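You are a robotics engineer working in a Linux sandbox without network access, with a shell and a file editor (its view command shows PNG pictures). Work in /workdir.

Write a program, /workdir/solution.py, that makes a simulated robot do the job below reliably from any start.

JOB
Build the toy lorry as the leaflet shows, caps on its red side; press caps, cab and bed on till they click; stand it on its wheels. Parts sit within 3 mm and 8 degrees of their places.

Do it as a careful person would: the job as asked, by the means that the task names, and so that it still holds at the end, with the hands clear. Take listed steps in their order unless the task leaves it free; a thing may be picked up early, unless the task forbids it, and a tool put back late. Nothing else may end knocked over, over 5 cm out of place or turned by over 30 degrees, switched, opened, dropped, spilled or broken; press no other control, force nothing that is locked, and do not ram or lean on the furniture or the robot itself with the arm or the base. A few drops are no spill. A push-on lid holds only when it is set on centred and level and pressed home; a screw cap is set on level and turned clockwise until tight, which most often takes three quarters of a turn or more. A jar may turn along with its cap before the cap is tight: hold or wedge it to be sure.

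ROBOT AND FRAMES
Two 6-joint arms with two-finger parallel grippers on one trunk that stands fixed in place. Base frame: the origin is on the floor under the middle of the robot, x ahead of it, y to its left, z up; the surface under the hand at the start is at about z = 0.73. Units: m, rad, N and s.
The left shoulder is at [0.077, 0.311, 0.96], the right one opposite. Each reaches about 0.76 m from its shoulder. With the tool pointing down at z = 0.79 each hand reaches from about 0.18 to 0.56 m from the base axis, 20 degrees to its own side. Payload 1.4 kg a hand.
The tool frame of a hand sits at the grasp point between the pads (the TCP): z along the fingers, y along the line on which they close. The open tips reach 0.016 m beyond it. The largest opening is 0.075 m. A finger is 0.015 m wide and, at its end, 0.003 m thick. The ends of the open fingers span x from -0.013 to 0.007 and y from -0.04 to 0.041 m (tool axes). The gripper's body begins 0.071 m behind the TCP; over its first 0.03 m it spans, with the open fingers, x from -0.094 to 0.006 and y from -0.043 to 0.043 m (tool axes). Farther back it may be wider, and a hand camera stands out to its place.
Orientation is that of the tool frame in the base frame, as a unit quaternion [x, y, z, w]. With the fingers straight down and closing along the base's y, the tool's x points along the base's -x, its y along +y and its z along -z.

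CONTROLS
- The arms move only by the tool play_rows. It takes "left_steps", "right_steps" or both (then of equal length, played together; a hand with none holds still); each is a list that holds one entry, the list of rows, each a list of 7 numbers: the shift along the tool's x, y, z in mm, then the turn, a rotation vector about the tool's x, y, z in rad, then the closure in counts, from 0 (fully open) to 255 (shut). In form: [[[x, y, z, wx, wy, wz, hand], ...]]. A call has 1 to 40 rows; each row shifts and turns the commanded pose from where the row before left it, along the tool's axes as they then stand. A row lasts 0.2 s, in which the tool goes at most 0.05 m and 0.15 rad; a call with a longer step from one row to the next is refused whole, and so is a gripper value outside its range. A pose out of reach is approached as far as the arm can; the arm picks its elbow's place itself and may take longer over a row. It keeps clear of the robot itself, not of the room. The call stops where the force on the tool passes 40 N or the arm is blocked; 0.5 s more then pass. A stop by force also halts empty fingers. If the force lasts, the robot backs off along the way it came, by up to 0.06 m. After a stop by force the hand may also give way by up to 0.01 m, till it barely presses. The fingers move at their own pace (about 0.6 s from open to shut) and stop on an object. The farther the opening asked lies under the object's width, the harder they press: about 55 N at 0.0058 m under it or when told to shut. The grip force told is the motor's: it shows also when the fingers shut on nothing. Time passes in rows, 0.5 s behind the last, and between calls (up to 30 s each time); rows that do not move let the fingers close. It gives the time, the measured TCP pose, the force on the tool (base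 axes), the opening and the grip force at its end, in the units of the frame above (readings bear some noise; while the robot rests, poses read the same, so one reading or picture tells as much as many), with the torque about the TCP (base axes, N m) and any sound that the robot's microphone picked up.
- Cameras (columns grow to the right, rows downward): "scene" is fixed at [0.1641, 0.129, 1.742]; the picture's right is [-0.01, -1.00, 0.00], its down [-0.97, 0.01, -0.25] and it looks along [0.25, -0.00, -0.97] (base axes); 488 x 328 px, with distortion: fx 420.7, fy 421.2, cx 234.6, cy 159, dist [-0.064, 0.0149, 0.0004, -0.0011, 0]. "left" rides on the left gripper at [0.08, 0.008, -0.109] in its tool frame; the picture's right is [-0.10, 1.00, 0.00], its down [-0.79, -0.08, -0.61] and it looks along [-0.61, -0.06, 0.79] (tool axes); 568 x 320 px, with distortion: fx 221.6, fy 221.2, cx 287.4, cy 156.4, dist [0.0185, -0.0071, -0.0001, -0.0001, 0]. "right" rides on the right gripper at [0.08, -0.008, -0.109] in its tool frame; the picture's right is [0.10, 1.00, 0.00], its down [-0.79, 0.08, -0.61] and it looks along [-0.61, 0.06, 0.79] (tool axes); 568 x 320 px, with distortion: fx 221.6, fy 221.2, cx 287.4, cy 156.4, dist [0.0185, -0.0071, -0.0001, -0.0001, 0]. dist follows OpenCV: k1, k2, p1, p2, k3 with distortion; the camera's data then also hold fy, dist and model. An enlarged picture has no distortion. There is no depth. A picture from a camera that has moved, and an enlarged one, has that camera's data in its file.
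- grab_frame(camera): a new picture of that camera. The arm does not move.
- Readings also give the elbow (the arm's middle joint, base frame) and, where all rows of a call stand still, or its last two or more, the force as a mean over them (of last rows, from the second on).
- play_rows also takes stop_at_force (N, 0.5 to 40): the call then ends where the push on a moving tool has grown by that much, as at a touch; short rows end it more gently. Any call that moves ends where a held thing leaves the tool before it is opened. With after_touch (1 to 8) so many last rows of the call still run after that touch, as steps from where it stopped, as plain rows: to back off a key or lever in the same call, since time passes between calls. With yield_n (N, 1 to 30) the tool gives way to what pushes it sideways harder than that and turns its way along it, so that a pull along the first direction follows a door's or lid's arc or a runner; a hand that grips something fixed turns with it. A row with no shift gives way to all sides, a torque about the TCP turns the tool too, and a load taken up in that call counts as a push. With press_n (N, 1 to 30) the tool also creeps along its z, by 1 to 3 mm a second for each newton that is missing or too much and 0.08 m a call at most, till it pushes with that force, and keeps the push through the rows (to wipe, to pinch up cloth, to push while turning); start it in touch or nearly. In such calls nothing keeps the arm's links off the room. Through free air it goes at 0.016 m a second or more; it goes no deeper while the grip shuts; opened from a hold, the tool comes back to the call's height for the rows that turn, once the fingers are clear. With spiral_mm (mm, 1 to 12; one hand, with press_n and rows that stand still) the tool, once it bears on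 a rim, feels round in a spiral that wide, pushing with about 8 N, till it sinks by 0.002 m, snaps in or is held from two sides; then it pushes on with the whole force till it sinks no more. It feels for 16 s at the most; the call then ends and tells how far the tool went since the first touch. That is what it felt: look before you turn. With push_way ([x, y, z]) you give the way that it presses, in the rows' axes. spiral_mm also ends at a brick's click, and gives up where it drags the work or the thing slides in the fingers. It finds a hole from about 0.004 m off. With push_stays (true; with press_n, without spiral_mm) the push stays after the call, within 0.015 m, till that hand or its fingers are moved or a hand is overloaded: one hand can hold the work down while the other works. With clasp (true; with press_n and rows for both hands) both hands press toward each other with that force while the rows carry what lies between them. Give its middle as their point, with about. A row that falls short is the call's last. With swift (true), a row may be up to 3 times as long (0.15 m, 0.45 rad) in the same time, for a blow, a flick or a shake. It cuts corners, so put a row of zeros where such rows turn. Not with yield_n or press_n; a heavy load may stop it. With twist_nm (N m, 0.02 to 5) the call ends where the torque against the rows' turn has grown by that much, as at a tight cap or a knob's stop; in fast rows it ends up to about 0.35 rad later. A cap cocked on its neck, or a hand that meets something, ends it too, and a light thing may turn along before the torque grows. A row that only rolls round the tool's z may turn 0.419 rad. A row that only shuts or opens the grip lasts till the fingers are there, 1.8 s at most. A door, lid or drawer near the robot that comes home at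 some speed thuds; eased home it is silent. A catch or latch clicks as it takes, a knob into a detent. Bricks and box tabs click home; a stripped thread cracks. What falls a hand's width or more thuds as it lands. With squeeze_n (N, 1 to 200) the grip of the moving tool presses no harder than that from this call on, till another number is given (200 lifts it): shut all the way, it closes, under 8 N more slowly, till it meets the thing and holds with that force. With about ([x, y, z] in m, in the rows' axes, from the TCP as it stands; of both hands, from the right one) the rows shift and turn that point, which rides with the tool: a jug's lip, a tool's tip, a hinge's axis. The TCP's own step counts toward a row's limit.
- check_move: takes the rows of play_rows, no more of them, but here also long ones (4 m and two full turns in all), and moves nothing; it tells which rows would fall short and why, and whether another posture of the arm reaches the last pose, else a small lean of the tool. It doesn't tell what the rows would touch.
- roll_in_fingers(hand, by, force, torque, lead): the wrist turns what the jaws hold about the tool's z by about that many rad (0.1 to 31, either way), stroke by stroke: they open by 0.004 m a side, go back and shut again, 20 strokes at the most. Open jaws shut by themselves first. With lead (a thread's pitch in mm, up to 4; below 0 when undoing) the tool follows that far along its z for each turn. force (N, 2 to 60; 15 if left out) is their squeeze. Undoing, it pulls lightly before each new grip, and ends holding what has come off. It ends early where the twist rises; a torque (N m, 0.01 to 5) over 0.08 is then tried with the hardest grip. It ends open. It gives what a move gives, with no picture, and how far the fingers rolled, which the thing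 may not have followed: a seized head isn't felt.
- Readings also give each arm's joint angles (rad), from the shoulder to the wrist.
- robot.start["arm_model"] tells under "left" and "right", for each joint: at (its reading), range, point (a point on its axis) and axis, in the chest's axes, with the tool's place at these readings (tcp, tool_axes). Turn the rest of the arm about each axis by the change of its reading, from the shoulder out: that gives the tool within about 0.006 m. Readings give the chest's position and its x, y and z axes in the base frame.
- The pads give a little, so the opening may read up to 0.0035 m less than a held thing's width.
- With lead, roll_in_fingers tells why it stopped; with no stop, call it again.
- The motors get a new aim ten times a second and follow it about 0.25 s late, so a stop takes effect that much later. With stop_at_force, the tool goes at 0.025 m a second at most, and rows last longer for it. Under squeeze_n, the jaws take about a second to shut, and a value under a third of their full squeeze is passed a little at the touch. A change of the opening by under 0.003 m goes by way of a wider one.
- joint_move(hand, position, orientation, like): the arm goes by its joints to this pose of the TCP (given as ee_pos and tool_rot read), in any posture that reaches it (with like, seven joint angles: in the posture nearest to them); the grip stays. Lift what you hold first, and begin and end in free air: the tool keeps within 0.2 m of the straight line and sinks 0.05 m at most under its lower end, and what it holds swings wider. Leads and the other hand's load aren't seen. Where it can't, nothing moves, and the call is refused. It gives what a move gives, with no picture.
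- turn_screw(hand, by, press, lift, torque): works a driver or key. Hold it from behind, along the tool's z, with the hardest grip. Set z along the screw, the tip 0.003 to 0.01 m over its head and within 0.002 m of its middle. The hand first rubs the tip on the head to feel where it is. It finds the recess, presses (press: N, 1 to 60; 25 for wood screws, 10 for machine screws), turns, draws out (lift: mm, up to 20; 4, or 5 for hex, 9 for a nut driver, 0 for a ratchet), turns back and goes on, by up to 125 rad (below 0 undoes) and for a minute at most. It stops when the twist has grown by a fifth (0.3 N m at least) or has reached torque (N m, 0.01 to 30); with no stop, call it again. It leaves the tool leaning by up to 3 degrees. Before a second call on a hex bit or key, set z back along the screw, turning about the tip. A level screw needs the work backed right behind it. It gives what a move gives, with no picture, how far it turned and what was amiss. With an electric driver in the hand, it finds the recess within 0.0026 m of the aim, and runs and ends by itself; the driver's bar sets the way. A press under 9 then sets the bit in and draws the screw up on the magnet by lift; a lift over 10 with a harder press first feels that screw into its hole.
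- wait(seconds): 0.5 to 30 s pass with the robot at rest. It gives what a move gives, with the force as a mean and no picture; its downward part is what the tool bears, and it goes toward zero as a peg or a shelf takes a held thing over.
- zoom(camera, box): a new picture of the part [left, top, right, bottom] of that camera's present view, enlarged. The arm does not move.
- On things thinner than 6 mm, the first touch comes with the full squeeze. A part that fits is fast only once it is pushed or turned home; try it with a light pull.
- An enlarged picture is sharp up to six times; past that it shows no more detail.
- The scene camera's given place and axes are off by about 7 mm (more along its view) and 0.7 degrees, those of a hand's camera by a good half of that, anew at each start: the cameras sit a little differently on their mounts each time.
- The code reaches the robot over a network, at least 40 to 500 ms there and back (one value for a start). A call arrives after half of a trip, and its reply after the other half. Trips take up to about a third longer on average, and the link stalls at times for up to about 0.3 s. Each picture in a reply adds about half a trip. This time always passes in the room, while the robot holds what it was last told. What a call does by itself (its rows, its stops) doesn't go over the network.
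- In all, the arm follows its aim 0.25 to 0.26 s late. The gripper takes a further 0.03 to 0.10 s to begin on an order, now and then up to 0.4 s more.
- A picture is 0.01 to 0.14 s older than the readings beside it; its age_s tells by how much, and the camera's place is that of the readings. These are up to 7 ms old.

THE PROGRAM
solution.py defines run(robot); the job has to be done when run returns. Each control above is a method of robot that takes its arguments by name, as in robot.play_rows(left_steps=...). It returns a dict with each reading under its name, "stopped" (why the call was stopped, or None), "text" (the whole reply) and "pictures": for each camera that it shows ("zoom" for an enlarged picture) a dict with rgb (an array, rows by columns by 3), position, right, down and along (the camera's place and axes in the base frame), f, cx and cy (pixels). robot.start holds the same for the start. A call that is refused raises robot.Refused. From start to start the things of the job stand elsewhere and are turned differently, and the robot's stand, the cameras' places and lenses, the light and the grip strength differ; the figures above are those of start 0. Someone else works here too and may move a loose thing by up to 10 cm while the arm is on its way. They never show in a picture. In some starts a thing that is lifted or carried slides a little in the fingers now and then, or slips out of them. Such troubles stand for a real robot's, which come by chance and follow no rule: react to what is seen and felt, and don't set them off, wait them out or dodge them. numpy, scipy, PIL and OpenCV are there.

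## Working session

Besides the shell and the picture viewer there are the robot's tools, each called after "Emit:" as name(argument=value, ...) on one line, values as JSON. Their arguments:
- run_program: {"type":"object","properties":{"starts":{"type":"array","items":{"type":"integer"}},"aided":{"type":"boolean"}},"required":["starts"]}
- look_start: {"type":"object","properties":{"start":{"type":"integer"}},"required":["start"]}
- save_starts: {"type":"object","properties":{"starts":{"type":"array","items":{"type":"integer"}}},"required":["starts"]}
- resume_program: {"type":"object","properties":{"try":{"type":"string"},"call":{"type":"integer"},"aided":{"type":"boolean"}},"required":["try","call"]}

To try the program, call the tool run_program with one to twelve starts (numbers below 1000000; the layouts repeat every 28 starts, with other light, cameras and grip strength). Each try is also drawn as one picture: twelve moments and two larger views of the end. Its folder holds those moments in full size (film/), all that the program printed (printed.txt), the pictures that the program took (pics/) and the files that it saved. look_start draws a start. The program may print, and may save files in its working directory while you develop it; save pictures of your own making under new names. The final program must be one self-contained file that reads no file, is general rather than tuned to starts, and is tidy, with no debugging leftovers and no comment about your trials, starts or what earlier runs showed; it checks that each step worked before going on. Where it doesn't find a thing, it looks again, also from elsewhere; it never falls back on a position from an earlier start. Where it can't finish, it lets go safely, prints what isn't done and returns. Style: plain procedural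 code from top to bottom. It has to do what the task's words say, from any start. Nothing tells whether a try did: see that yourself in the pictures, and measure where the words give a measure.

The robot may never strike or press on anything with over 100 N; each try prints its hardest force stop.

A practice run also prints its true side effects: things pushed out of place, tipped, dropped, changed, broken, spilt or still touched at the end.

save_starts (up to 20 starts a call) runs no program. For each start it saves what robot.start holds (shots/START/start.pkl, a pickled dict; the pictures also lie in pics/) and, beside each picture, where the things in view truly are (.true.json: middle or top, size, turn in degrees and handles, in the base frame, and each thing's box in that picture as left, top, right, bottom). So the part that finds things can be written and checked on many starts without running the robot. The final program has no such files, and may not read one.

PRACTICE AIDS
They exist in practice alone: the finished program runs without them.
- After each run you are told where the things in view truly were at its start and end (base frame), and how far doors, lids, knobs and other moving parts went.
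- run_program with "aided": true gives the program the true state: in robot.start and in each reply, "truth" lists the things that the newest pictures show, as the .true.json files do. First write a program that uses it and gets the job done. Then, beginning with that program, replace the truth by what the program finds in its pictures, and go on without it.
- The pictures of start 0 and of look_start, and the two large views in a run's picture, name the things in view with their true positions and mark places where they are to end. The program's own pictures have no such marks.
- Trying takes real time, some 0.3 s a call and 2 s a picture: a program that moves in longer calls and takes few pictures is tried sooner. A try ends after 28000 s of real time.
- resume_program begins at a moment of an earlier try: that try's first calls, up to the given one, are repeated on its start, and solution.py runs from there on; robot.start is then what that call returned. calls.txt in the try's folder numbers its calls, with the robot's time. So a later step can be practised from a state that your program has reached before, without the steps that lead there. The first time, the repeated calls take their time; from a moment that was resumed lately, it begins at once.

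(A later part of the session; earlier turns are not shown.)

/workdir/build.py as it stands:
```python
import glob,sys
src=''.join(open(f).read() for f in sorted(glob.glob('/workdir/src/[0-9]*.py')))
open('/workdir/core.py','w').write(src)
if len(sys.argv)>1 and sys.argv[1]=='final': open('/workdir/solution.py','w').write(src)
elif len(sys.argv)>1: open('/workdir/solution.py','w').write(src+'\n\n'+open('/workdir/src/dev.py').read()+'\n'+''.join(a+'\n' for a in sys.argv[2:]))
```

```bash
cd /workdir && cat src/80_handling.py src/90_run.py
```

```text
# ---------------------------------------------------------------- taking and putting

SEARCH = np.array([0, 0, 1.5, -1.5, 3, -3]) * MM
PRESSES = (7, 11, 16, 22)
AXLE_TIPS_Z = TABLE_Z + JIG_TOP + AXLE_LENGTH
SEATED, ROLLED, SWAYED = spread(0.3, (0.5, 0.5, 0)), spread((4, 4, 0), (0, 0, 1)), spread(0, (0.4, 0.4, 0))


def stand_off(w, arm, T):
    """Travels to the pose from which the hand goes in and to which it comes back, and looks round."""
    travel(w, arm, joints_toward(arm, T))
    arm.way_back = [T]
    look_round(w, arm)


def back_out(w, arm):
    glide(w, arm, *arm.way_back)
    arm.way_back = []


def need_room(arm, scene, T, opening):
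    q = joints_toward(arm, T)
    if strain(arm, q) + crowding(scene, arm, q, hand_spheres(round(opening / MM))) == np.inf:
        raise Setback("the hand has no room to go in")


def come_in(w, arm, aim, about, height):
    """Brings the tool to this height over aim(), looks at about() and gives the things seen."""
    glide(w, arm, shifted(aim(), height * UP))
    return measure_all(w, picture(w, arm, about()))


def settle(w, arm, goal, tolerance):
    """Corrects the tool's pose until it is at the goal. The height counts half."""
    for _ in range(4):
        if norm(difference(goal, where(arm)) * (1, 1, 0.5, 0.03, 0.03, 0.04)) > tolerance:
            glide(w, arm, goal)


def take_hold(w, arm, thing, grip):
    """Shuts the fingers, which centre the thing and turn it square to them."""
    set_opening(w, arm, 0)
    if not 0.9 * grip.width - 2.5 * MM < arm.opening < grip.width + 2 * MM:
        loosen(w, thing, lying_spread(thing.kind, where(thing)) / 10)
        raise Setback(f"the fingers missed the {thing.kind}")
    hand_over(w, thing, arm)
    loosen(w, thing, spread((0.3, 10, 0.3), (10, 0.7, 10)))
    bound = [1, 3, 5]
    weight = np.diag(spread(0.2, 0.3)[bound]**-2)
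    miss = difference(inverse(grip.T), thing.T)[bound]
    learn(w, np.eye(len(w.P))[rows_of(w, thing)[bound]], weight, weight @ miss)
    arm.width = grip.width


def check_on(w, arm, thing, shown=False):
    """Looks closely at a thing that is to be taken. True once it has shown; it is lost if its place is empty."""
    if thing in w.things:
        view = picture(w, arm, corners_of(thing, where(thing)))
        if thing in measure_all(w, view):
            return True
        if (shown and thing.kind == "spacer") or not is_gone(w, view, thing, colour_masks(view)[thing.kind]):
            return shown
    lose(w, thing, "is not where it was")


def works_loose(w, arm):
    """Lifts the held thing by little steps till it is free. Where it binds, the arm goes slack and tries anew."""
    start, risen = where(arm), 0
    for _ in range(10):
        glide(w, arm, shifted(start, (risen + 7 * MM) * UP))
        if height_above(arm, start) < risen + 2.5 * MM:
            push_down(w, arm, 0)
        risen = height_above(arm, start)
        if risen > 15 * MM:
            return True
    return False


def pick(w, arm, thing, grip):
    def aim():
        return where(thing) @ grip.entry

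    call_on(w, arm)
    _, stance = plan_pick(arm, thing, grip, scene_at(w, arm, thing))
    arm.failed.append(stance.T)
    thing.T = thing.T @ stance.item
    clear, far = way_out(aim(), height_of(thing))
    lift = norm(clear)
    if base_of(w, thing) is w.jig and not children(w, thing):
        lift = AXLE_TIPS_Z - corners_of(thing, where(thing))[:, 2].min()
    set_opening(w, arm, grip.opening)
    stand_off(w, arm, shifted(aim(), far))
    shown = check_on(w, arm, thing)
    need_room(arm, scene_at(w, arm, thing), aim(), arm.opening)
    for step in [(clear + far) / 2, clear] if is_level(aim()) else [clear]:
        glide(w, arm, shifted(aim(), step))
        shown = check_on(w, arm, thing, shown)
    if not shown:
        lose(w, thing, "does not show under the fingers")
    arm.way_back.insert(0, shifted(aim(), clear))
    glide(w, arm, shifted(aim(), 5 * MM * clear / norm(clear)))
    for tolerance in (1.5 * MM, 2.2 * MM):
        check_on(w, arm, thing, shown)
        settle(w, arm, aim(), tolerance)
    if norm(difference(aim(), where(arm))[:3]) > 7 * MM:
        arm.failed += 3 * [stance.T]
        raise Setback(f"the hand does not get to the {thing.kind}")
    parent = thing.parent
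    take_hold(w, arm, thing, grip)
    raised = shifted(where(arm), (lift + 15 * MM) * UP)
    if parent is not w.table and not works_loose(w, arm):
        hand_over(w, thing, parent)
        raise Setback(f"the {thing.kind} binds")
    arm.failed.pop()
    arm.way_back = [raised]
    back_out(w, arm)
    measure_all(w, picture(w, arm, corners_of(thing, where(thing))))


def height_above(arm, T):
    return where(arm)[2, 3] - T[2, 3]


def has_clicked(w):
    return "snap" in w.heard or "click" in w.heard


def press_home(w, arm, home, rise):
    """Presses harder and harder until there is a click, as long as the part is neither on a rim nor beside its seat."""
    for force in PRESSES:
        if has_clicked(w):
            break
        push_down(w, arm, force)
        if not -3 * MM < height_above(arm, home) < rise - 3.5 * MM:
            break
    push_down(w, arm, 0)
    return has_clicked(w)


def need_lorry(w, arm, chassis):
    """The lorry rolls easily: where it is along its length shows by the parts on its chassis."""
    view = picture(w, arm, surroundings(corners_of(chassis, where(chassis)), 30 * MM))
    if not any(thing.parent is chassis for thing in measure_all(w, view)):
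        raise Setback("the lorry is not where it stood")


def enter(w, arm, aim, about, place):
    """Lowers the held part onto the axle or the pegs. If it bears on their ends, tries again close by."""
    for offset in SEARCH:
        if place.parent.kind == "chassis":
            glide(w, arm, shifted(aim(), place.hover * UP))
            need_lorry(w, arm, place.parent)
        for height in np.arange(place.rise + 22 * MM, place.hover, 28 * MM)[::-1]:
            come_in(w, arm, aim, about, height)
        seen = [thing for height in (11, 5) for thing in come_in(w, arm, aim, about, place.rise + height * MM)]
        if children(w, arm)[0] not in seen:
            continue
        sight = camera_pose(arm)[:3, 2] * (1, 1, 0)
        least_sure = 2 * where(w.jig)[:3, 0] if place.kind == "chassis" else sight / norm(sight)
        goal = shifted(aim(), offset * least_sure)
        settle(w, arm, shifted(goal, (place.rise + 4 * MM) * UP), 1.2 * MM)
        glide(w, arm, *[shifted(goal, (place.rise - depth * MM) * UP) for depth in (-1, 10.5)])
        if place.clicks:
            is_on = press_home(w, arm, goal, place.rise)
        else:
            if height_above(arm, goal) < place.rise - 2.5 * MM:
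                glide(w, arm, shifted(goal, (place.rise - 17 * MM) * UP))
            is_on = height_above(arm, goal) < place.rise - 7 * MM
        for thing in [place.parent] if place.parent.kind != "jig" else w.axles:
            loosen(w, thing, ROLLED if thing.kind == "chassis" else SWAYED)
        if is_on:
            return
    raise Setback(f"the {place.kind} does not go on")


def sweep(w, arm, aim, about, place):
    """Lowers the held chassis beside a far part, sweeps that along and lays the chassis down again."""
    thing = place.parent
    for height in (place.rise, 0):
        check_on(w, arm, thing)
        come_in(w, arm, aim, about, height)
    goal, way = aim(), sweep_from(where(children(w, arm)[0]), spot_under(thing))
    settle(w, arm, goal, 1.5 * MM)
    moved = way * (1 - SWEEP_GAP / SWEEP)
    thing.T = shifted(thing.T, moved)
    loosen(w, thing, lying_spread(thing.kind, thing.T) / 5)
    arm.way_back = [shifted(goal, moved + height * UP) for height in (0, place.hover)]
    glide(w, arm, shifted(goal, way))
    back_out(w, arm)
    look_round(w, arm, surroundings(corners_of(thing, where(thing)), SWEEP))
    arm.failed.pop()
    free_hand(w)


def draw_from_under(w, arm, chassis):
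    """The chassis, once let go, rides along on the lower finger. Draws that back until it is seen to have dropped."""
    for further in (0, 7 * MM, 7 * MM):
        arm.way_back = [T @ pose((0, 0, -further)) for T in arm.way_back]
        glide(w, arm, arm.way_back[0])
        if is_good(fit(w, picture(w, arm, corners_of(chassis, where(chassis))), chassis)):
            break


def put(w, arm, thing, place):
    def aim():
        return where(place.parent) @ stance.item @ inverse(thing.T)

    def about():
        return np.vstack([corners_of(thing, T) for T in (where(thing), where(place.parent) @ stance.item)])

    base, opening = base_of(w, place.parent), wide_enough(arm.width, RELEASE_OPENING)
    held = Record(T=inverse(thing.T), width=arm.width)
    _, stance = plan_put(arm, place, held, obstacles(w, arm, ROOM_TO_WORK, [base]), 12 * MM * (base is w.table))
    if stance is None:
        raise Setback(f"the {thing.kind} lies badly in the fingers")
    arm.failed.append(stance.T)
    stand_off(w, arm, shifted(aim(), place.hover * UP))
    view = picture(w, arm, about())
    measure_all(w, view)
    if thing.kind == "bed" and place.clicks and len(w.rests["bed"]) > 1 and not shows_hollow(view, thing):
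        thing.T = thing.T @ turned_over("bed")
        raise Setback("the bed is upside down")
    need_room(arm, obstacles(w, arm, ROOM_TO_WORK, [base]), shifted(aim(), stance.low * UP), opening)
    if base.kind in ROUND:
        return sweep(w, arm, aim, about, place)
    if base is w.table:
        for height in (22 * MM, 0):
            come_in(w, arm, aim, about, place.rise + height)
        glide(w, arm, shifted(aim(), -4 * MM * UP))
    else:
        w.heard, w.brought = "", stance.item
        enter(w, arm, aim, about, place)
        if not place.clicks:
            glide(w, arm, shifted(aim(), stance.low * UP))
    seat(w, thing, place.parent, stance.item, spread((4, 4, 0.3), (0.3, 0.3, 3)) if base is w.table else SEATED)
    push_down(w, arm, 0)
    rise = max(place.rise - stance.low, height_of(thing))
    arm.way_back = [shifted(where(arm), step) for step in way_out(where(arm), rise)]
    set_opening(w, arm, opening)
    if place.parent is w.jig:
        draw_from_under(w, arm, thing)
    back_out(w, arm)
    arm.failed.pop()


def free_hand(w):
    """After a setback: takes the hand back out the way it came, and puts what it holds on the table.

    That is upright if the hand can, else on another face, else just as it hangs in the fingers."""
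    arm = w.busy
    if arm.way_back:
        push_down(w, arm, 0)
        if not children(w, arm):
            set_opening(w, arm, wide_enough(arm.opening, RELEASE_OPENING))
        back_out(w, arm)
    for thing in children(w, arm):
        w.brought = None
        hanging = leaning((0, 0, 0), 0, 0) @ thing.T
        hanging[2, 3] -= load_spheres(w, thing, hanging)[:, 2].min()
        rests = [(10 * (1 - rest[2, 2]), rest) for rest in w.rests[thing.kind]] + [(2 * HARD, hanging)]
        spots = [(extra + cost, T) for extra, rest in rests for around in STOPS
                 for cost, T in free_spots(w, thing, [rest], around)]
        put(w, arm, thing, place_on_table(w, thing, spots))


# ---------------------------------------------------------------- the steps of the leaflet

ATTEMPTS, MOST_MOVES = 8, 6


def carry_out(w, move):
    pick(w, move.arm, move.thing, move.grip)
    put(w, move.arm, move.thing, move.place)


def move_nearer(w, thing):
    """The next move that makes a part easier to take when the stack is built. None if there is no need or no way."""
    later = functools.partial(cost_when_built, w, thing)
    is_far = distance_from_arms(spot_under(thing)) > REACH
    if later() < EASY and not is_far:
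        return None
    move = next_move(w, [thing], functools.partial(plan_stop, w, thing, later))
    if is_far and move.cost > EASY / 2:
        chassis = find(w, "chassis")[0]
        sweeping = plan_route(w, [chassis], place_for_sweeping(w, chassis, thing), [])
        move = sweeping if sweeping.cost < np.inf else move
    return move if move.cost < np.inf else None


def bring_near(w):
    """Parts that are out of reach, or will be as the stack grows, are first laid where they are easy to take."""
    for kind, count in PARTS.items():
        search(w, kind, count)
    parts = loose(w, "wheel") + loose(w, "spacer") + loose(w, "cap")
    for thing in sorted(parts, key=lambda thing: distance_from_arms(spot_under(thing))):
        for _ in range(MOST_MOVES):
            if thing not in w.things:
                raise Setback(f"a {thing.kind} is not where it was")
            move = is_sure(thing) and move_nearer(w, thing)
            if not move:
                break
            carry_out(w, move)


def parts_left(w, kind):
    return PARTS[kind] - sum(thing.kind == kind and thing.parent is not w.table for thing in w.things)


def turns_up_loose(w, kind):
    """Whether more parts of the kind lie on the table than should be left."""
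    search(w, kind, parts_left(w, kind) + 1)
    return sum(map(is_sure, loose(w, kind))) > parts_left(w, kind)


def part_at(w, place):
    """The part that is where one was last brought to this place, or near there. None if there is none."""
    if w.brought is None:
        return None
    there = [thing for thing in children(w, place.parent)
             if thing.kind == place.kind and norm(thing.T[:3, 3] - w.brought[:3, 3]) < 30 * MM]
    thing = there[0] if there else add_thing(w, place.kind, place.parent, w.brought, SEATED)
    if place.clicks and has_clicked(w):
        measure_all(w, picture(w, w.busy, corners_of(thing, where(thing))))
        return thing
    for doubt in (spread(0, 0), spread((7, 7, 10), (4, 4, 0))):
        loosen(w, thing, doubt)
        if look_for(w, thing):
            return thing
    if there:
        seat(w, thing, place.parent, w.brought, SEATED)
        if not turns_up_loose(w, place.kind):
            return thing
    drop_thing(w, thing)
    w.brought = None
    return None


def fit_part(w, place):
    """Brings a part to the place, with such moves before as that takes, and checks that it is home."""
    if w.setbacks > 1:
        w.rests[place.kind] = all_rests(place.kind)
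    for _ in range(MOST_MOVES):
        there = part_at(w, place)
        if there and (has_clicked(w) if place.clicks else norm(there.T[:3, 3] - w.brought[:3, 3]) < 3.5 * MM):
            return
        things = [there] if there else find(w, place.kind)
        move = next_move(w, things, functools.partial(plan_route, w, things, place))
        if move.cost == np.inf:
            for thing in loose(w, place.kind):
                thing.seen = 0
            search(w, place.kind, parts_left(w, place.kind))
            raise Setback(f"no hand can bring a {place.kind} to its place")
        carry_out(w, move)
    raise Setback(f"the {place.kind} does not get home")


def fit_on_axle(w, kind, number, height):
    fit_part(w, place_on_axle(kind, w.axles[number], height))


def fit_chassis(w, height):
    fit_part(w, place_for_chassis(w.jig, height))
    w.stacked = w.brought


def model_lorry(w, chassis):
    """From now on the wheels and caps go with the chassis, which hangs in the play of their bores when it stands."""
    for thing in [thing for thing in w.things if thing.kind in ROUND or thing.parent is chassis]:
        if thing in w.things:
            drop_thing(w, thing)
    play = spread((0.4, 1.2, 0.3 if is_standing(w, chassis) else 3), (1.5, 0, 1.5))
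    for kind, T in ON_AXLES:
        add_thing(w, kind, chassis, T, play)
    for kind in w.on_deck:
        add_thing(w, kind, chassis, ON_DECK[kind], SEATED)
    w.rests["chassis"] = all_rests("lorry")
    w.sought = [kind for kind in ON_DECK if kind not in w.on_deck]


def is_standing(w, chassis):
    return chassis.parent is w.table and chassis.T[2, 2] > 0.98


def shows_as_lorry(w, chassis):
    """Whether the chassis shows where it should be, and a wheel with it."""
    model_lorry(w, chassis)
    return look_for(w, chassis) and any(part.seen for part in children(w, chassis) if part.kind == "wheel")


def find_lorry(w):
    """The lorry's chassis: where it was last known to be, else on the jig, else somewhere on the table."""
    known = [thing for thing in w.things if thing.kind == "chassis" and (children(w, thing) or thing.parent is w.jig)]
    if known and children(w, known[0]) and not w.setbacks:
        return known[0]
    if not known and w.stacked is not None:
        known = [add_thing(w, "chassis", w.jig, w.stacked, spread(1, 0.5))]
    for chassis in known:
        if shows_as_lorry(w, chassis):
            return chassis
        forget(w, chassis)
    kind = LORRIES[len(w.on_deck)]
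    w.sought, w.rests[kind], w.last_seen[kind] = [kind, "bed"], all_rests(kind), w.last_seen["chassis"]
    chassis = max(find(w, kind), key=lambda thing: thing.seen)
    chassis.kind, chassis.shapes = "chassis", SHAPES["chassis"]
    if not shows_as_lorry(w, chassis):
        lose(w, chassis, "does not show between its wheels")
    return chassis


def stand_lorry(w):
    """Stands the lorry on its wheels, if it isn't, where the cab and the bed are easy to bring. Gives its chassis."""
    def cost_of_deck():
        return sum(min(plan_move(w, thing, place_on_deck(kind, chassis)).cost, HARD) / 4
                   for kind in ON_DECK for thing in loose(w, kind)[:1])

    chassis = find_lorry(w)
    for _ in range(MOST_MOVES):
        if is_standing(w, chassis):
            w.stacked = None
            return chassis
        move = next_move(w, [chassis], functools.partial(plan_stop, w, chassis, cost_of_deck))
        if move.cost == np.inf:
            break
        carry_out(w, move)
        if move.thing is chassis and not shows_as_lorry(w, chassis):
            lose(w, chassis, "is not where it was put")
    raise Setback("no hand can stand the lorry up")


def fit_on_deck(w, kind):
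    fit_part(w, place_on_deck(kind, stand_lorry(w)))
    w.on_deck.append(kind)


def clear_hands(w):
    for arm in w.arms.values():
        park(w, arm)


def leaflet_steps():
    steps = [("find the jig and the parts", survey), ("bring the far parts near", bring_near)]
    for layer, (kind, height) in enumerate(STACK, 1):
        if kind == "chassis":
            steps.append(("put the chassis on the axles", fit_chassis, height * MM))
        else:
            steps += [(f"put a {kind} on axle {number + 1} (layer {layer})", fit_on_axle, kind, number, height * MM)
                      for number in (0, 1)]
    steps.append(("stand the lorry on its wheels", stand_lorry))
    return steps + [(f"press the {kind} on", fit_on_deck, kind) for kind in ON_DECK]


def persist(w, step, *details):
    """Does a step. After a setback it frees the hand and tries again."""
    w.brought, w.heard = None, ""
    for arm in w.arms.values():
        arm.failed = []
    for w.setbacks in range(ATTEMPTS):
        try:
            free_hand(w)
            step(w, *details)
            return True
        except Exception as trouble:
            print(f"Setback: {trouble}.")
    return False


def new_world(robot):
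    w = Record(robot=robot, things=[], arms={}, heard="", stacked=None, on_deck=[], last_seen={}, sought=list(PARTS),
               rests={kind: [resting(kind)] for kind in [*PARTS, "jig", *LORRIES]})
    at_rest = robot.wait(seconds=2)
    for number, hand in enumerate(HANDS):
        lens, tool = robot.grab_frame(camera=hand)["pictures"][hand], reading_pose(at_rest, hand)
        q = joint_angles(hand, tool)
        w.busy = w.arms[hand] = Record(
            kind="arm", hand=hand, x=np.zeros(PER_ARM), rows=PER_ARM * number + np.arange(PER_ARM), q=q, aim=q,
            way=np.zeros(6), load=0, adrift=False, way_back=[], closure=0, lens=lens, gains=np.ones(3),
            mount=inverse(tool) @ picture_pose(lens))
    start_filter(w)
    take_readings(w, at_rest)
    w.table = add_thing(w, "table", None, pose((0, 0, TABLE_Z)), spread(0, 0))
    add_thing(w, "stand", None, np.eye(4), spread(0, 0))
    return w


def run(robot):
    w, steps = new_world(robot), leaflet_steps()
    while steps and persist(w, *steps[0][1:]):
        steps.pop(0)
    if not persist(w, clear_hands):
        steps.append(("take the hands clear",))
    if steps:
        print("Not done: " + "; ".join(step[0] for step in steps) + ".")
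    else:
        print("The lorry is built and stands on its wheels.")
```

```bash
cd /workdir && python3 build.py final && cp solution.py v/final_045.py && python3 -c "import ast;ast.parse(open('solution.py').read())" && wc -l solution.py && grep -n "truth\|open(\|pickle" solution.py
```

```text
2294 solution.py
```

Emit:
run_program(starts=[187,190,193,194,195,168,170,171,172,176,178,181])

```text
start 187: the program ran to its end; ended at 752 s after 570 calls; force stops 0; side effects: none; picture: runs/045_start187/film.png
truly, at the start (base frame, m): lorry chassis middle [0.351, -0.075, 0.742], turned -68.0 degrees; steel axle middle [0.55, 0.015, 0.799], turned -90.0 degrees; toy wheel middle [0.633, 0.012, 0.737], turned 32.0 degrees; short spacer middle [0.55, 0.185, 0.737], turned 165.0 degrees; toy wheel middle [0.47, -0.02, 0.737], turned 158.0 degrees; short spacer middle [0.48, 0.067, 0.737], turned 118.0 degrees; steel axle middle [0.55, -0.095, 0.799], turned -90.0 degrees; toy wheel middle [0.726, 0.234, 0.737], turned -163.0 degrees; short spacer middle [0.524, 0.15, 0.737], turned 36.0 degrees; toy wheel middle [0.335, 0.176, 0.737], turned -33.0 degrees; short spacer middle [0.568, 0.15, 0.737], turned -116.0 degrees; red cap middle [0.475, -0.183, 0.737], turned -55.0 degrees; red cap middle [0.454, -0.137, 0.737], turned -116.0 degrees; lorry cab middle [0.306, -0.327, 0.755], turned -72.0 degrees; load bed middle [0.592, -0.278, 0.744], turned 67.0 degrees
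truly, at the end (base frame, m): lorry chassis middle [0.367, -0.003, 0.758], turned 90.0 degrees; steel axle middle [0.366, 0.052, 0.755], turned -90.0 degrees; toy wheel middle [0.322, 0.052, 0.756], turned 90.0 degrees; short spacer middle [0.396, 0.052, 0.755], turned 90.0 degrees; toy wheel middle [0.322, -0.058, 0.756], turned 90.0 degrees; short spacer middle [0.336, -0.058, 0.755], turned 90.0 degrees; steel axle middle [0.366, -0.057, 0.755], turned -90.0 degrees; toy wheel middle [0.41, 0.052, 0.756], turned 90.0 degrees; short spacer middle [0.337, 0.052, 0.755], turned 90.0 degrees; toy wheel middle [0.41, -0.057, 0.756], turned -90.0 degrees; short spacer middle [0.396, -0.057, 0.755], turned -90.0 degrees; red cap middle [0.424, 0.052, 0.756], turned -90.0 degrees; red cap middle [0.424, -0.057, 0.755], turned -90.0 degrees; lorry cab middle [0.367, 0.05, 0.789], turned 90.0 degrees; load bed middle [0.366, -0.036, 0.778], turned 90.0 degrees
Setback: the chassis does not show under the fingers.
The lorry is built and stands on its wheels.

start 190: the program ran to its end; ended at 892 s after 519 calls; force stops 0; side effects: none; picture: runs/045_start190/film.png
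truly, at the start (base frame, m): lorry chassis middle [0.385, -0.095, 0.742], turned -94.0 degrees; steel axle middle [0.55, -0.035, 0.799], turned -90.0 degrees; toy wheel middle [0.653, -0.138, 0.737], turned 94.0 degrees; short spacer middle [0.455, 0.201, 0.737], turned 11.0 degrees; toy wheel middle [0.38, 0.094, 0.737], turned 75.0 degrees; short spacer middle [0.441, -0.166, 0.737], turned -23.0 degrees; steel axle middle [0.55, -0.145, 0.799], turned -90.0 degrees; toy wheel middle [0.311, -0.147, 0.737], turned 78.0 degrees; short spacer middle [0.437, -0.055, 0.737], turned 173.0 degrees; toy wheel middle [0.577, 0.289, 0.737], turned -142.0 degrees; short spacer middle [0.337, 0.162, 0.737], turned 73.0 degrees; red cap middle [0.298, -0.25, 0.737], turned 23.0 degrees; red cap middle [0.409, -0.399, 0.737], turned -3.0 degrees; lorry cab middle [0.383, -0.245, 0.755], turned -46.0 degrees; load bed middle [0.521, -0.338, 0.744], turned 6.0 degrees
truly, at the end (base frame, m): lorry chassis middle [0.365, -0.001, 0.758], turned 91.0 degrees; steel axle middle [0.364, 0.054, 0.755], turned -89.0 degrees; toy wheel middle [0.322, -0.057, 0.756], turned 91.0 degrees; short spacer middle [0.394, 0.054, 0.755], turned -91.0 degrees; toy wheel middle [0.32, 0.053, 0.756], turned 91.0 degrees; short spacer middle [0.336, -0.056, 0.755], turned -89.0 degrees; steel axle middle [0.365, -0.056, 0.755], turned -89.0 degrees; toy wheel middle [0.409, -0.056, 0.756], turned 91.0 degrees; short spacer middle [0.334, 0.053, 0.755], turned -89.0 degrees; toy wheel middle [0.408, 0.054, 0.756], turned -85.0 degrees; short spacer middle [0.395, -0.056, 0.755], turned 91.0 degrees; red cap middle [0.424, -0.056, 0.755], turned -89.0 degrees; red cap middle [0.423, 0.054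, 0.755], turned 91.0 degrees; lorry cab middle [0.364, 0.052, 0.789], turned 91.0 degrees; load bed middle [0.365, -0.034, 0.778], turned 91.0 degrees
The lorry is built and stands on its wheels.

start 193: the program ran to its end; ended at 606 s after 487 calls; force stops 0; side effects: none; picture: runs/045_start193/film.png
truly, at the start (base frame, m): lorry chassis middle [0.341, -0.029, 0.742], turned 27.0 degrees; steel axle middle [0.5, 0.065, 0.799], turned -90.0 degrees; toy wheel middle [0.523, 0.176, 0.737], turned 9.0 degrees; toy wheel middle [0.274, 0.17, 0.737], turned -157.0 degrees; short spacer middle [0.4, 0.286, 0.737], turned -107.0 degrees; steel axle middle [0.5, -0.045, 0.799], turned -90.0 degrees; toy wheel middle [0.419, 0.129, 0.737], turned 52.0 degrees; short spacer middle [0.502, 0.264, 0.737], turned 26.0 degrees; toy wheel middle [0.341, 0.416, 0.737], turned 139.0 degrees; short spacer middle [0.67, 0.238, 0.737], turned 91.0 degrees; red cap middle [0.47, -0.364, 0.737], turned 89.0 degrees; red cap middle [0.295, -0.317, 0.737], turned -165.0 degrees; lorry cab middle [0.51, -0.173, 0.755], turned 157.0 degrees; load bed middle [0.273, -0.158, 0.744], turned 10.0 degrees
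truly, at the end (base frame, m): lorry chassis middle [0.36, 0.028, 0.758], turned -90.0 degrees; toy wheel middle [0.403, -0.027, 0.756], turned 88.0 degrees; short spacer middle [0.389, 0.083, 0.755], turned 90.0 degrees; toy wheel middle [0.316, 0.083, 0.756], turned 90.0 degrees; short spacer middle [0.33, 0.083, 0.755], turned 90.0 degrees; steel axle middle [0.36, 0.083, 0.755], turned 90.0 degrees; toy wheel middle [0.404, 0.083, 0.756], turned -91.0 degrees; short spacer middle [0.389, -0.027, 0.755], turned -89.0 degrees; toy wheel middle [0.316, -0.027, 0.756], turned -90.0 degrees; short spacer middle [0.33, -0.027, 0.755], turned -90.0 degrees; red cap middle [0.302, 0.084, 0.755], turned -90.0 degrees; lorry cab middle [0.36, -0.025, 0.789], turned -90.0 degrees; load bed middle [0.36, 0.061, 0.778], turned 90.0 degrees
The lorry is built and stands on its wheels.

start 194: the program ran to its end; ended at 769 s after 549 calls; force stops 0; side effects: none; picture: runs/045_start194/film.png
truly, at the start (base frame, m): lorry chassis middle [0.328, 0.131, 0.742], turned 80.0 degrees; steel axle middle [0.6, 0.015, 0.799], turned -90.0 degrees; toy wheel middle [0.393, 0.381, 0.737], turned 24.0 degrees; short spacer middle [0.486, -0.243, 0.737], turned -150.0 degrees; toy wheel middle [0.406, -0.013, 0.737], turned 112.0 degrees; short spacer middle [0.572, 0.088, 0.737], turned 50.0 degrees; steel axle middle [0.6, -0.095, 0.799], turned -90.0 degrees; toy wheel middle [0.494, 0.317, 0.737], turned 143.0 degrees; short spacer middle [0.582, 0.279, 0.737], turned -113.0 degrees; toy wheel middle [0.434, 0.118, 0.737], turned -124.0 degrees; short spacer middle [0.469, 0.004, 0.737], turned 16.0 degrees; red cap middle [0.441, -0.316,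 0.737], turned -41.0 degrees; red cap middle [0.522, -0.391, 0.737], turned 53.0 degrees; lorry cab middle [0.404, -0.386, 0.755], turned -174.0 degrees; load bed middle [0.405, -0.214, 0.744], turned 102.0 degrees
truly, at the end (base frame, m): lorry chassis middle [0.385, 0.002, 0.758], turned -90.0 degrees; steel axle middle [0.385, -0.053, 0.755], turned 90.0 degrees; toy wheel middle [0.341, -0.053, 0.756], turned -90.0 degrees; short spacer middle [0.355, 0.057, 0.755], turned 90.0 degrees; toy wheel middle [0.428, 0.057, 0.756], turned -90.0 degrees; short spacer middle [0.415, -0.053, 0.755], turned -90.0 degrees; steel axle middle [0.385, 0.057, 0.755], turned 90.0 degrees; toy wheel middle [0.341, 0.057, 0.756], turned -90.0 degrees; short spacer middle [0.355, -0.053, 0.755], turned 90.0 degrees; toy wheel middle [0.429, -0.053, 0.756], turned 90.0 degrees; short spacer middle [0.414, 0.057, 0.755], turned -90.0 degrees; red cap middle [0.326, 0.057, 0.755], turned 90.0 degrees; red cap middle [0.327, -0.053, 0.755], turned -90.0 degrees; lorry cab middle [0.385, -0.051, 0.789], turned -90.0 degrees; load bed middle [0.385, 0.035, 0.778], turned 90.0 degrees
The lorry is built and stands on its wheels.

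start 195: the program ran to its end; ended at 650 s after 483 calls; force stops 0; side effects: none; picture: runs/045_start195/film.png
truly, at the start (base frame, m): lorry chassis middle [0.344, 0.062, 0.742], turned -111.0 degrees; steel axle middle [0.5, 0.165, 0.799], turned -90.0 degrees; toy wheel middle [0.587, 0.185, 0.737], turned -179.0 degrees; short spacer middle [0.258, 0.131, 0.737], turned 87.0 degrees; toy wheel middle [0.557, 0.373, 0.737], turned 26.0 degrees; short spacer middle [0.436, 0.05, 0.737], turned 96.0 degrees; steel axle middle [0.5, 0.055, 0.799], turned -90.0 degrees; toy wheel middle [0.286, 0.23, 0.737], turned -79.0 degrees; short spacer middle [0.31, 0.175, 0.737], turned -76.0 degrees; toy wheel middle [0.269, 0.45, 0.737], turned 96.0 degrees; short spacer middle [0.527, 0.531, 0.737], turned 0.0 degrees; red cap middle [0.531, -0.074, 0.737], turned 59.0 degrees; red cap middle [0.246, -0.027, 0.737], turned 36.0 degrees; lorry cab middle [0.382, -0.239, 0.755], turned -20.0 degrees; load bed middle [0.468, -0.332, 0.744], turned 0.0 degrees
truly, at the end (base frame, m): lorry chassis middle [0.344, 0.003, 0.758], turned 90.0 degrees; steel axle middle [0.344, 0.058, 0.755], turned -90.0 degrees; toy wheel middle [0.299, -0.052, 0.756], turned 90.0 degrees; short spacer middle [0.373, -0.052, 0.755], turned 90.0 degrees; toy wheel middle [0.3, 0.058, 0.756], turned -90.0 degrees; short spacer middle [0.314, -0.052, 0.755], turned 90.0 degrees; steel axle middle [0.343, -0.052, 0.755], turned -90.0 degrees; toy wheel middle [0.387, -0.052, 0.756], turned -90.0 degrees; short spacer middle [0.314, 0.058, 0.755], turned -90.0 degrees; toy wheel middle [0.387, 0.058, 0.756], turned 90.0 degrees; short spacer middle [0.373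, 0.058, 0.755], turned -90.0 degrees; red cap middle [0.402, -0.052, 0.755], turned 90.0 degrees; red cap middle [0.402, 0.058, 0.755], turned 90.0 degrees; lorry cab middle [0.344, 0.056, 0.789], turned 90.0 degrees; load bed middle [0.344, -0.03, 0.778], turned 89.0 degrees
The lorry is built and stands on its wheels.

start 168: the program ran to its end; ended at 822 s after 505 calls; force stops 0; side effects: none; picture: runs/045_start168/film.png
truly, at the start (base frame, m): lorry chassis middle [0.557, -0.081, 0.742], turned -95.0 degrees; steel axle middle [0.5, 0.115, 0.799], turned -90.0 degrees; toy wheel middle [0.386, 0.287, 0.737], turned 50.0 degrees; short spacer middle [0.525, 0.187, 0.737], turned 155.0 degrees; toy wheel middle [0.464, 0.497, 0.737], turned -38.0 degrees; short spacer middle [0.331, 0.445, 0.737], turned -121.0 degrees; steel axle middle [0.5, 0.005, 0.799], turned -90.0 degrees; toy wheel middle [0.284, 0.368, 0.737], turned -120.0 degrees; short spacer middle [0.548, 0.253, 0.737], turned 114.0 degrees; toy wheel middle [0.39, 0.05, 0.737], turned -10.0 degrees; short spacer middle [0.293, 0.287, 0.737], turned 14.0 degrees; red cap middle [0.235, -0.123, 0.737], turned -151.0 degrees; red cap middle [0.47, -0.187, 0.737], turned 27.0 degrees; lorry cab middle [0.334, 0.167, 0.755], turned -44.0 degrees; load bed middle [0.321, -0.043, 0.744], turned -25.0 degrees
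truly, at the end (base frame, m): lorry chassis middle [0.41, 0.306, 0.758], turned -30.0 degrees; steel axle middle [0.457, 0.278, 0.755], turned 150.0 degrees; toy wheel middle [0.478, 0.315, 0.756], turned -30.0 degrees; short spacer middle [0.377, 0.358, 0.755], turned -30.0 degrees; toy wheel middle [0.435, 0.24, 0.756], turned 150.0 degrees; short spacer middle [0.442, 0.252, 0.755], turned -30.0 degrees; steel axle middle [0.362, 0.333, 0.755], turned 150.0 degrees; toy wheel middle [0.34, 0.295, 0.756], turned -30.0 degrees; short spacer middle [0.472, 0.303, 0.755], turned -30.0 degrees; toy wheel middle [0.383, 0.371, 0.756], turned 147.0 degrees; short spacer middle [0.347, 0.307, 0.755], turned -30.0 degrees; red cap middle [0.428, 0.227, 0.755], turned 150.0 degrees; red cap middle [0.333, 0.282, 0.755], turned -30.0 degrees; lorry cab middle [0.455, 0.279, 0.789], turned -30.0 degrees; load bed middle [0.381, 0.322, 0.778], turned -30.0 degrees
The lorry is built and stands on its wheels.

start 170: the program ran to its end; ended at 704 s after 504 calls; force stops 0; side effects: none; picture: runs/045_start170/film.png
truly, at the start (base frame, m): lorry chassis middle [0.425, -0.039, 0.742], turned -76.0 degrees; steel axle middle [0.55, -0.035, 0.799], turned -90.0 degrees; toy wheel middle [0.577, 0.224, 0.737], turned -127.0 degrees; short spacer middle [0.427, -0.243, 0.737], turned -91.0 degrees; toy wheel middle [0.408, 0.193, 0.737], turned -35.0 degrees; short spacer middle [0.491, -0.156, 0.737], turned 32.0 degrees; steel axle middle [0.55, -0.145, 0.799], turned -90.0 degrees; toy wheel middle [0.549, 0.137, 0.737], turned -84.0 degrees; short spacer middle [0.478, 0.115, 0.737], turned 76.0 degrees; toy wheel middle [0.315, -0.115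, 0.737], turned -97.0 degrees; short spacer middle [0.501, 0.013, 0.737], turned -62.0 degrees; red cap middle [0.51, -0.268, 0.737], turned 10.0 degrees; red cap middle [0.458, -0.23, 0.737], turned 124.0 degrees; lorry cab middle [0.308, -0.221, 0.755], turned -127.0 degrees; load bed middle [0.596, -0.271, 0.744], turned -54.0 degrees
truly, at the end (base frame, m): lorry chassis middle [0.411, -0.004, 0.758], turned -91.0 degrees; steel axle middle [0.41, -0.059, 0.755], turned 89.0 degrees; toy wheel middle [0.366, -0.058, 0.756], turned 89.0 degrees; short spacer middle [0.381, 0.052, 0.755], turned 89.0 degrees; toy wheel middle [0.367, 0.053, 0.756], turned 89.0 degrees; short spacer middle [0.44, 0.051, 0.755], turned 89.0 degrees; steel axle middle [0.41, 0.051, 0.755], turned 88.0 degrees; toy wheel middle [0.454, -0.059, 0.756], turned 89.0 degrees; short spacer middle [0.38, -0.058, 0.755], turned -91.0 degrees; toy wheel middle [0.454, 0.05, 0.756], turned 89.0 degrees; short spacer middle [0.44, -0.059, 0.755], turned 89.0 degrees; red cap middle [0.352, -0.058, 0.755], turned -91.0 degrees; red cap middle [0.352, 0.053, 0.755], turned -91.0 degrees; lorry cab middle [0.41, -0.057, 0.789], turned -90.0 degrees; load bed middle [0.411, 0.029, 0.778], turned 90.0 degrees
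The lorry is built and stands on its wheels.

start 171: the program ran to its end; ended at 923 s after 711 calls; force stops 0; side effects: none; picture: runs/045_start171/film.png
truly, at the start (base frame, m): lorry chassis middle [0.364, 0.115, 0.742], turned 80.0 degrees; steel axle middle [0.55, 0.065, 0.799], turned -90.0 degrees; toy wheel middle [0.657, 0.397, 0.737], turned -11.0 degrees; short spacer middle [0.536, 0.226, 0.737], turned 141.0 degrees; toy wheel middle [0.311, -0.018, 0.737], turned 6.0 degrees; short spacer middle [0.368, 0.44, 0.737], turned -149.0 degrees; steel axle middle [0.55, -0.045, 0.799], turned -90.0 degrees; toy wheel middle [0.496, 0.064, 0.737], turned 166.0 degrees; short spacer middle [0.546, 0.18, 0.737], turned -169.0 degrees; toy wheel middle [0.613, 0.036, 0.737], turned 61.0 degrees; short spacer middle [0.506, 0.141, 0.737], turned 81.0 degrees; red cap middle [0.44, -0.013, 0.737], turned -97.0 degrees; red cap middle [0.431, -0.094, 0.737], turned 154.0 degrees; lorry cab middle [0.59, -0.324, 0.755], turned -8.0 degrees; load bed middle [0.426, -0.182, 0.744], turned 117.0 degrees
truly, at the end (base frame, m): lorry chassis middle [0.374, 0.004, 0.758], turned -1.0 degrees; steel axle middle [0.429, 0.003, 0.755], turned 179.0 degrees; toy wheel middle [0.428, -0.041, 0.756], turned 179.0 degrees; short spacer middle [0.319, -0.024, 0.755], turned -1.0 degrees; toy wheel middle [0.318, -0.038, 0.756], turned -123.0 degrees; short spacer middle [0.428, -0.027, 0.755], turned -1.0 degrees; steel axle middle [0.319, 0.006, 0.755], turned 179.0 degrees; toy wheel middle [0.43, 0.047, 0.756], turned -1.0 degrees; short spacer middle [0.43, 0.031, 0.755], turned 0.0 degrees; toy wheel middle [0.32, 0.049, 0.756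], turned -1.0 degrees; short spacer middle [0.32, 0.034, 0.755], turned -1.0 degrees; red cap middle [0.318, -0.053, 0.755], turned 179.0 degrees; red cap middle [0.428, -0.055, 0.756], turned 1.0 degrees; lorry cab middle [0.427, 0.002, 0.789], turned 0.0 degrees; load bed middle [0.341, 0.004, 0.778], turned 179.0 degrees
Setback: the bed does not go on.
The lorry is built and stands on its wheels.

start 172: the program ran to its end; ended at 768 s after 513 calls; force stops 0; side effects: none; picture: runs/045_start172/film.png
truly, at the start (base frame, m): lorry chassis middle [0.322, -0.036, 0.742], turned -116.0 degrees; steel axle middle [0.55, 0.015, 0.799], turned -90.0 degrees; toy wheel middle [0.494, 0.093, 0.737], turned 84.0 degrees; short spacer middle [0.459, 0.018, 0.737], turned 36.0 degrees; toy wheel middle [0.427, 0.342, 0.737], turned 103.0 degrees; short spacer middle [0.6, 0.176, 0.737], turned -134.0 degrees; steel axle middle [0.55, -0.095, 0.799], turned -90.0 degrees; toy wheel middle [0.329, 0.137, 0.737], turned 15.0 degrees; short spacer middle [0.42, 0.201, 0.737], turned -98.0 degrees; toy wheel middle [0.557, 0.277, 0.737], turned 12.0 degrees; short spacer middle [0.411, -0.081, 0.737], turned -113.0 degrees; red cap middle [0.455, -0.266, 0.737], turned 148.0 degrees; red cap middle [0.338, -0.197, 0.737], turned -125.0 degrees; lorry cab middle [0.415, -0.193, 0.755], turned -15.0 degrees; load bed middle [0.561, -0.284, 0.744], turned 62.0 degrees
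truly, at the end (base frame, m): lorry chassis middle [0.366, -0.004, 0.758], turned 90.0 degrees; steel axle middle [0.366, 0.051, 0.755], turned -90.0 degrees; toy wheel middle [0.322, -0.058, 0.756], turned 89.0 degrees; short spacer middle [0.336, 0.052, 0.755], turned 89.0 degrees; toy wheel middle [0.41, 0.051, 0.756], turned 89.0 degrees; short spacer middle [0.395, -0.059, 0.755], turned -91.0 degrees; steel axle middle [0.365, -0.059, 0.755], turned -91.0 degrees; toy wheel middle [0.322, 0.051, 0.756], turned -91.0 degrees; short spacer middle [0.396, 0.051, 0.755], turned -90.0 degrees; toy wheel middle [0.409, -0.06, 0.756], turned -90.0 degrees; short spacer middle [0.336, -0.059, 0.755], turned -91.0 degrees; red cap middle [0.424, -0.06, 0.755], turned 89.0 degrees; red cap middle [0.424, 0.051, 0.756], turned -90.0 degrees; lorry cab middle [0.366, 0.049, 0.789], turned 90.0 degrees; load bed middle [0.366, -0.037, 0.778], turned 90.0 degrees
The lorry is built and stands on its wheels.

start 176: the program ran to its end; ended at 797 s after 576 calls; force stops 0; side effects: none; picture: runs/045_start176/film.png
truly, at the start (base frame, m): lorry chassis middle [0.499, -0.071, 0.742], turned -164.0 degrees; steel axle middle [0.65, 0.065, 0.799], turned -90.0 degrees; toy wheel middle [0.583, 0.233, 0.737], turned 107.0 degrees; short spacer middle [0.416, 0.414, 0.737], turned 90.0 degrees; toy wheel middle [0.726, 0.086, 0.737], turned -104.0 degrees; short spacer middle [0.46, 0.24, 0.737], turned -13.0 degrees; steel axle middle [0.65, -0.045, 0.799], turned -90.0 degrees; toy wheel middle [0.471, 0.093, 0.737], turned 16.0 degrees; short spacer middle [0.51, 0.182, 0.737], turned 107.0 degrees; toy wheel middle [0.46, 0.309,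 0.737], turned -50.0 degrees; short spacer middle [0.599, 0.16, 0.737], turned -140.0 degrees; red cap middle [0.413, 0.065, 0.737], turned 79.0 degrees; red cap middle [0.583, -0.171, 0.737], turned -178.0 degrees; lorry cab middle [0.44, -0.457, 0.755], turned -149.0 degrees; load bed middle [0.519, -0.281, 0.744], turned 21.0 degrees
truly, at the end (base frame, m): lorry chassis middle [0.482, -0.002, 0.758], turned -91.0 degrees; steel axle middle [0.481, -0.057, 0.755], turned 89.0 degrees; toy wheel middle [0.525, -0.057, 0.756], turned -91.0 degrees; short spacer middle [0.451, -0.057, 0.755], turned -91.0 degrees; toy wheel middle [0.439, 0.054, 0.756], turned 89.0 degrees; short spacer middle [0.453, 0.053, 0.755], turned 89.0 degrees; steel axle middle [0.483, 0.053, 0.755], turned 89.0 degrees; toy wheel middle [0.526, 0.052, 0.756], turned 89.0 degrees; short spacer middle [0.511, -0.057, 0.755], turned -91.0 degrees; toy wheel middle [0.437, -0.057, 0.756], turned 89.0 degrees; short spacer middle [0.512, 0.052, 0.755], turned -91.0 degrees; red cap middle [0.422, -0.056, 0.755], turned -91.0 degrees; red cap middle [0.424, 0.054, 0.755], turned 89.0 degrees; lorry cab middle [0.482, -0.055, 0.789], turned -91.0 degrees; load bed middle [0.483, 0.031, 0.778], turned 89.0 degrees
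The lorry is built and stands on its wheels.

start 178: the program ran to its end; ended at 744 s after 526 calls; force stops 0; side effects: none; picture: runs/045_start178/film.png
truly, at the start (base frame, m): lorry chassis middle [0.374, -0.06, 0.742], turned 109.0 degrees; toy wheel middle [0.615, 0.076, 0.737], turned 51.0 degrees; short spacer middle [0.457, -0.051, 0.737], turned -58.0 degrees; toy wheel middle [0.624, -0.182, 0.737], turned -121.0 degrees; short spacer middle [0.442, 0.239, 0.737], turned 30.0 degrees; steel axle middle [0.55, -0.145, 0.799], turned -90.0 degrees; toy wheel middle [0.6, 0.309, 0.737], turned -115.0 degrees; short spacer middle [0.486, -0.011, 0.737], turned 126.0 degrees; toy wheel middle [0.351, 0.285, 0.737], turned 151.0 degrees; short spacer middle [0.41, 0.145, 0.737], turned -104.0 degrees; red cap middle [0.492, -0.165, 0.737], turned 149.0 degrees; red cap middle [0.507, -0.385, 0.737], turned 12.0 degrees; lorry cab middle [0.444, -0.263, 0.755], turned 150.0 degrees; load bed middle [0.322, -0.463, 0.744], turned -77.0 degrees
truly, at the end (base frame, m): lorry chassis middle [0.385, 0.002, 0.758], turned -91.0 degrees; toy wheel middle [0.428, -0.053, 0.756], turned -91.0 degrees; short spacer middle [0.415, 0.057, 0.755], turned 89.0 degrees; toy wheel middle [0.429, 0.057, 0.756], turned 89.0 degrees; short spacer middle [0.355, -0.052, 0.755], turned -91.0 degrees; steel axle middle [0.385, 0.057, 0.755], turned 89.0 degrees; toy wheel middle [0.341, -0.052, 0.756], turned 89.0 degrees; toy wheel middle [0.341, 0.058, 0.756], turned -91.0 degrees; short spacer middle [0.356, 0.058, 0.755], turned 89.0 degrees; red cap middle [0.326, -0.052, 0.755], turned -91.0 degrees; red cap middle [0.327, 0.058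, 0.755], turned -91.0 degrees; lorry cab middle [0.385, -0.051, 0.789], turned -91.0 degrees; load bed middle [0.386, 0.035, 0.778], turned 89.0 degrees
Setback: the cab is not where it was.
The lorry is built and stands on its wheels.

start 181: the program ran to its end; ended at 894 s after 541 calls; force stops 0; side effects: none; picture: runs/045_start181/film.png
truly, at the start (base frame, m): lorry chassis middle [0.492, 0.143, 0.742], turned -132.0 degrees; steel axle middle [0.45, -0.035, 0.799], turned -90.0 degrees; toy wheel middle [0.37, 0.238, 0.737], turned -11.0 degrees; short spacer middle [0.623, 0.23, 0.737], turned 90.0 degrees; toy wheel middle [0.304, -0.035, 0.737], turned -104.0 degrees; short spacer middle [0.318, 0.339, 0.737], turned -167.0 degrees; steel axle middle [0.45, -0.145, 0.799], turned -90.0 degrees; toy wheel middle [0.201, 0.007, 0.737], turned -176.0 degrees; short spacer middle [0.285, -0.099, 0.737], turned -148.0 degrees; toy wheel middle [0.361, 0.124, 0.737], turned -132.0 degrees; short spacer middle [0.411, 0.018, 0.737], turned -177.0 degrees; red cap middle [0.367, -0.349, 0.737], turned 73.0 degrees; red cap middle [0.359, -0.13, 0.737], turned 50.0 degrees; lorry cab middle [0.304, -0.233, 0.755], turned -62.0 degrees; load bed middle [0.51, -0.361, 0.744], turned 151.0 degrees; leaflet middle [0.693, -0.036, 0.863], turned -94.0 degrees
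truly, at the end (base frame, m): lorry chassis middle [0.33, 0.073, 0.758], turned 59.0 degrees; steel axle middle [0.358, 0.12, 0.755], turned -120.0 degrees; toy wheel middle [0.34, 0.003, 0.756], turned -121.0 degrees; short spacer middle [0.327, 0.01, 0.755], turned 59.0 degrees; toy wheel middle [0.264, 0.047, 0.756], turned 59.0 degrees; short spacer middle [0.383, 0.105, 0.755], turned 60.0 degrees; steel axle middle [0.302, 0.025, 0.755], turned 59.0 degrees; toy wheel middle [0.396, 0.098, 0.756], turned -120.0 degrees; short spacer middle [0.276, 0.04, 0.755], turned 59.0 degrees; toy wheel middle [0.32, 0.141, 0.756], turned 59.0 degrees; short spacer middle [0.332, 0.135, 0.755], turned 60.0 degrees; red cap middle [0.408, 0.091, 0.756], turned 60.0 degrees; red cap middle [0.352, -0.005, 0.755], turned -121.0 degrees; lorry cab middle [0.356, 0.118, 0.789], turned 59.0 degrees; load bed middle [0.313, 0.044, 0.778], turned -121.0 degrees
The lorry is built and stands on its wheels.
```

```bash
cd /workdir; ls runs/045_start171 | head -20; ls runs/045_start171/film; head -5 runs/045_start171/calls.txt; tail -5 runs/045_start171/calls.txt; cat runs/045_start171/printed.txt
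```

```text
calls.txt
film
film.png
pics
printed.txt
solution.py
00_0s.png
01_35s.png
02_73s.png
03_125s.png
04_176s.png
05_222s.png
06_311s.png
07_387s.png
08_536s.png
09_741s.png
10_822s.png
11_923s.png
1 2.6 s wait
2 2.7 s grab_frame
3 2.8 s grab_frame
4 5.9 s play_rows
5 7.7 s play_rows
707 914.7 s play_rows
708 915.7 s play_rows
709 918.7 s play_rows
710 918.8 s zoom
711 923.0 s play_rows
Setback: the bed does not go on.
The lorry is built and stands on its wheels.
```

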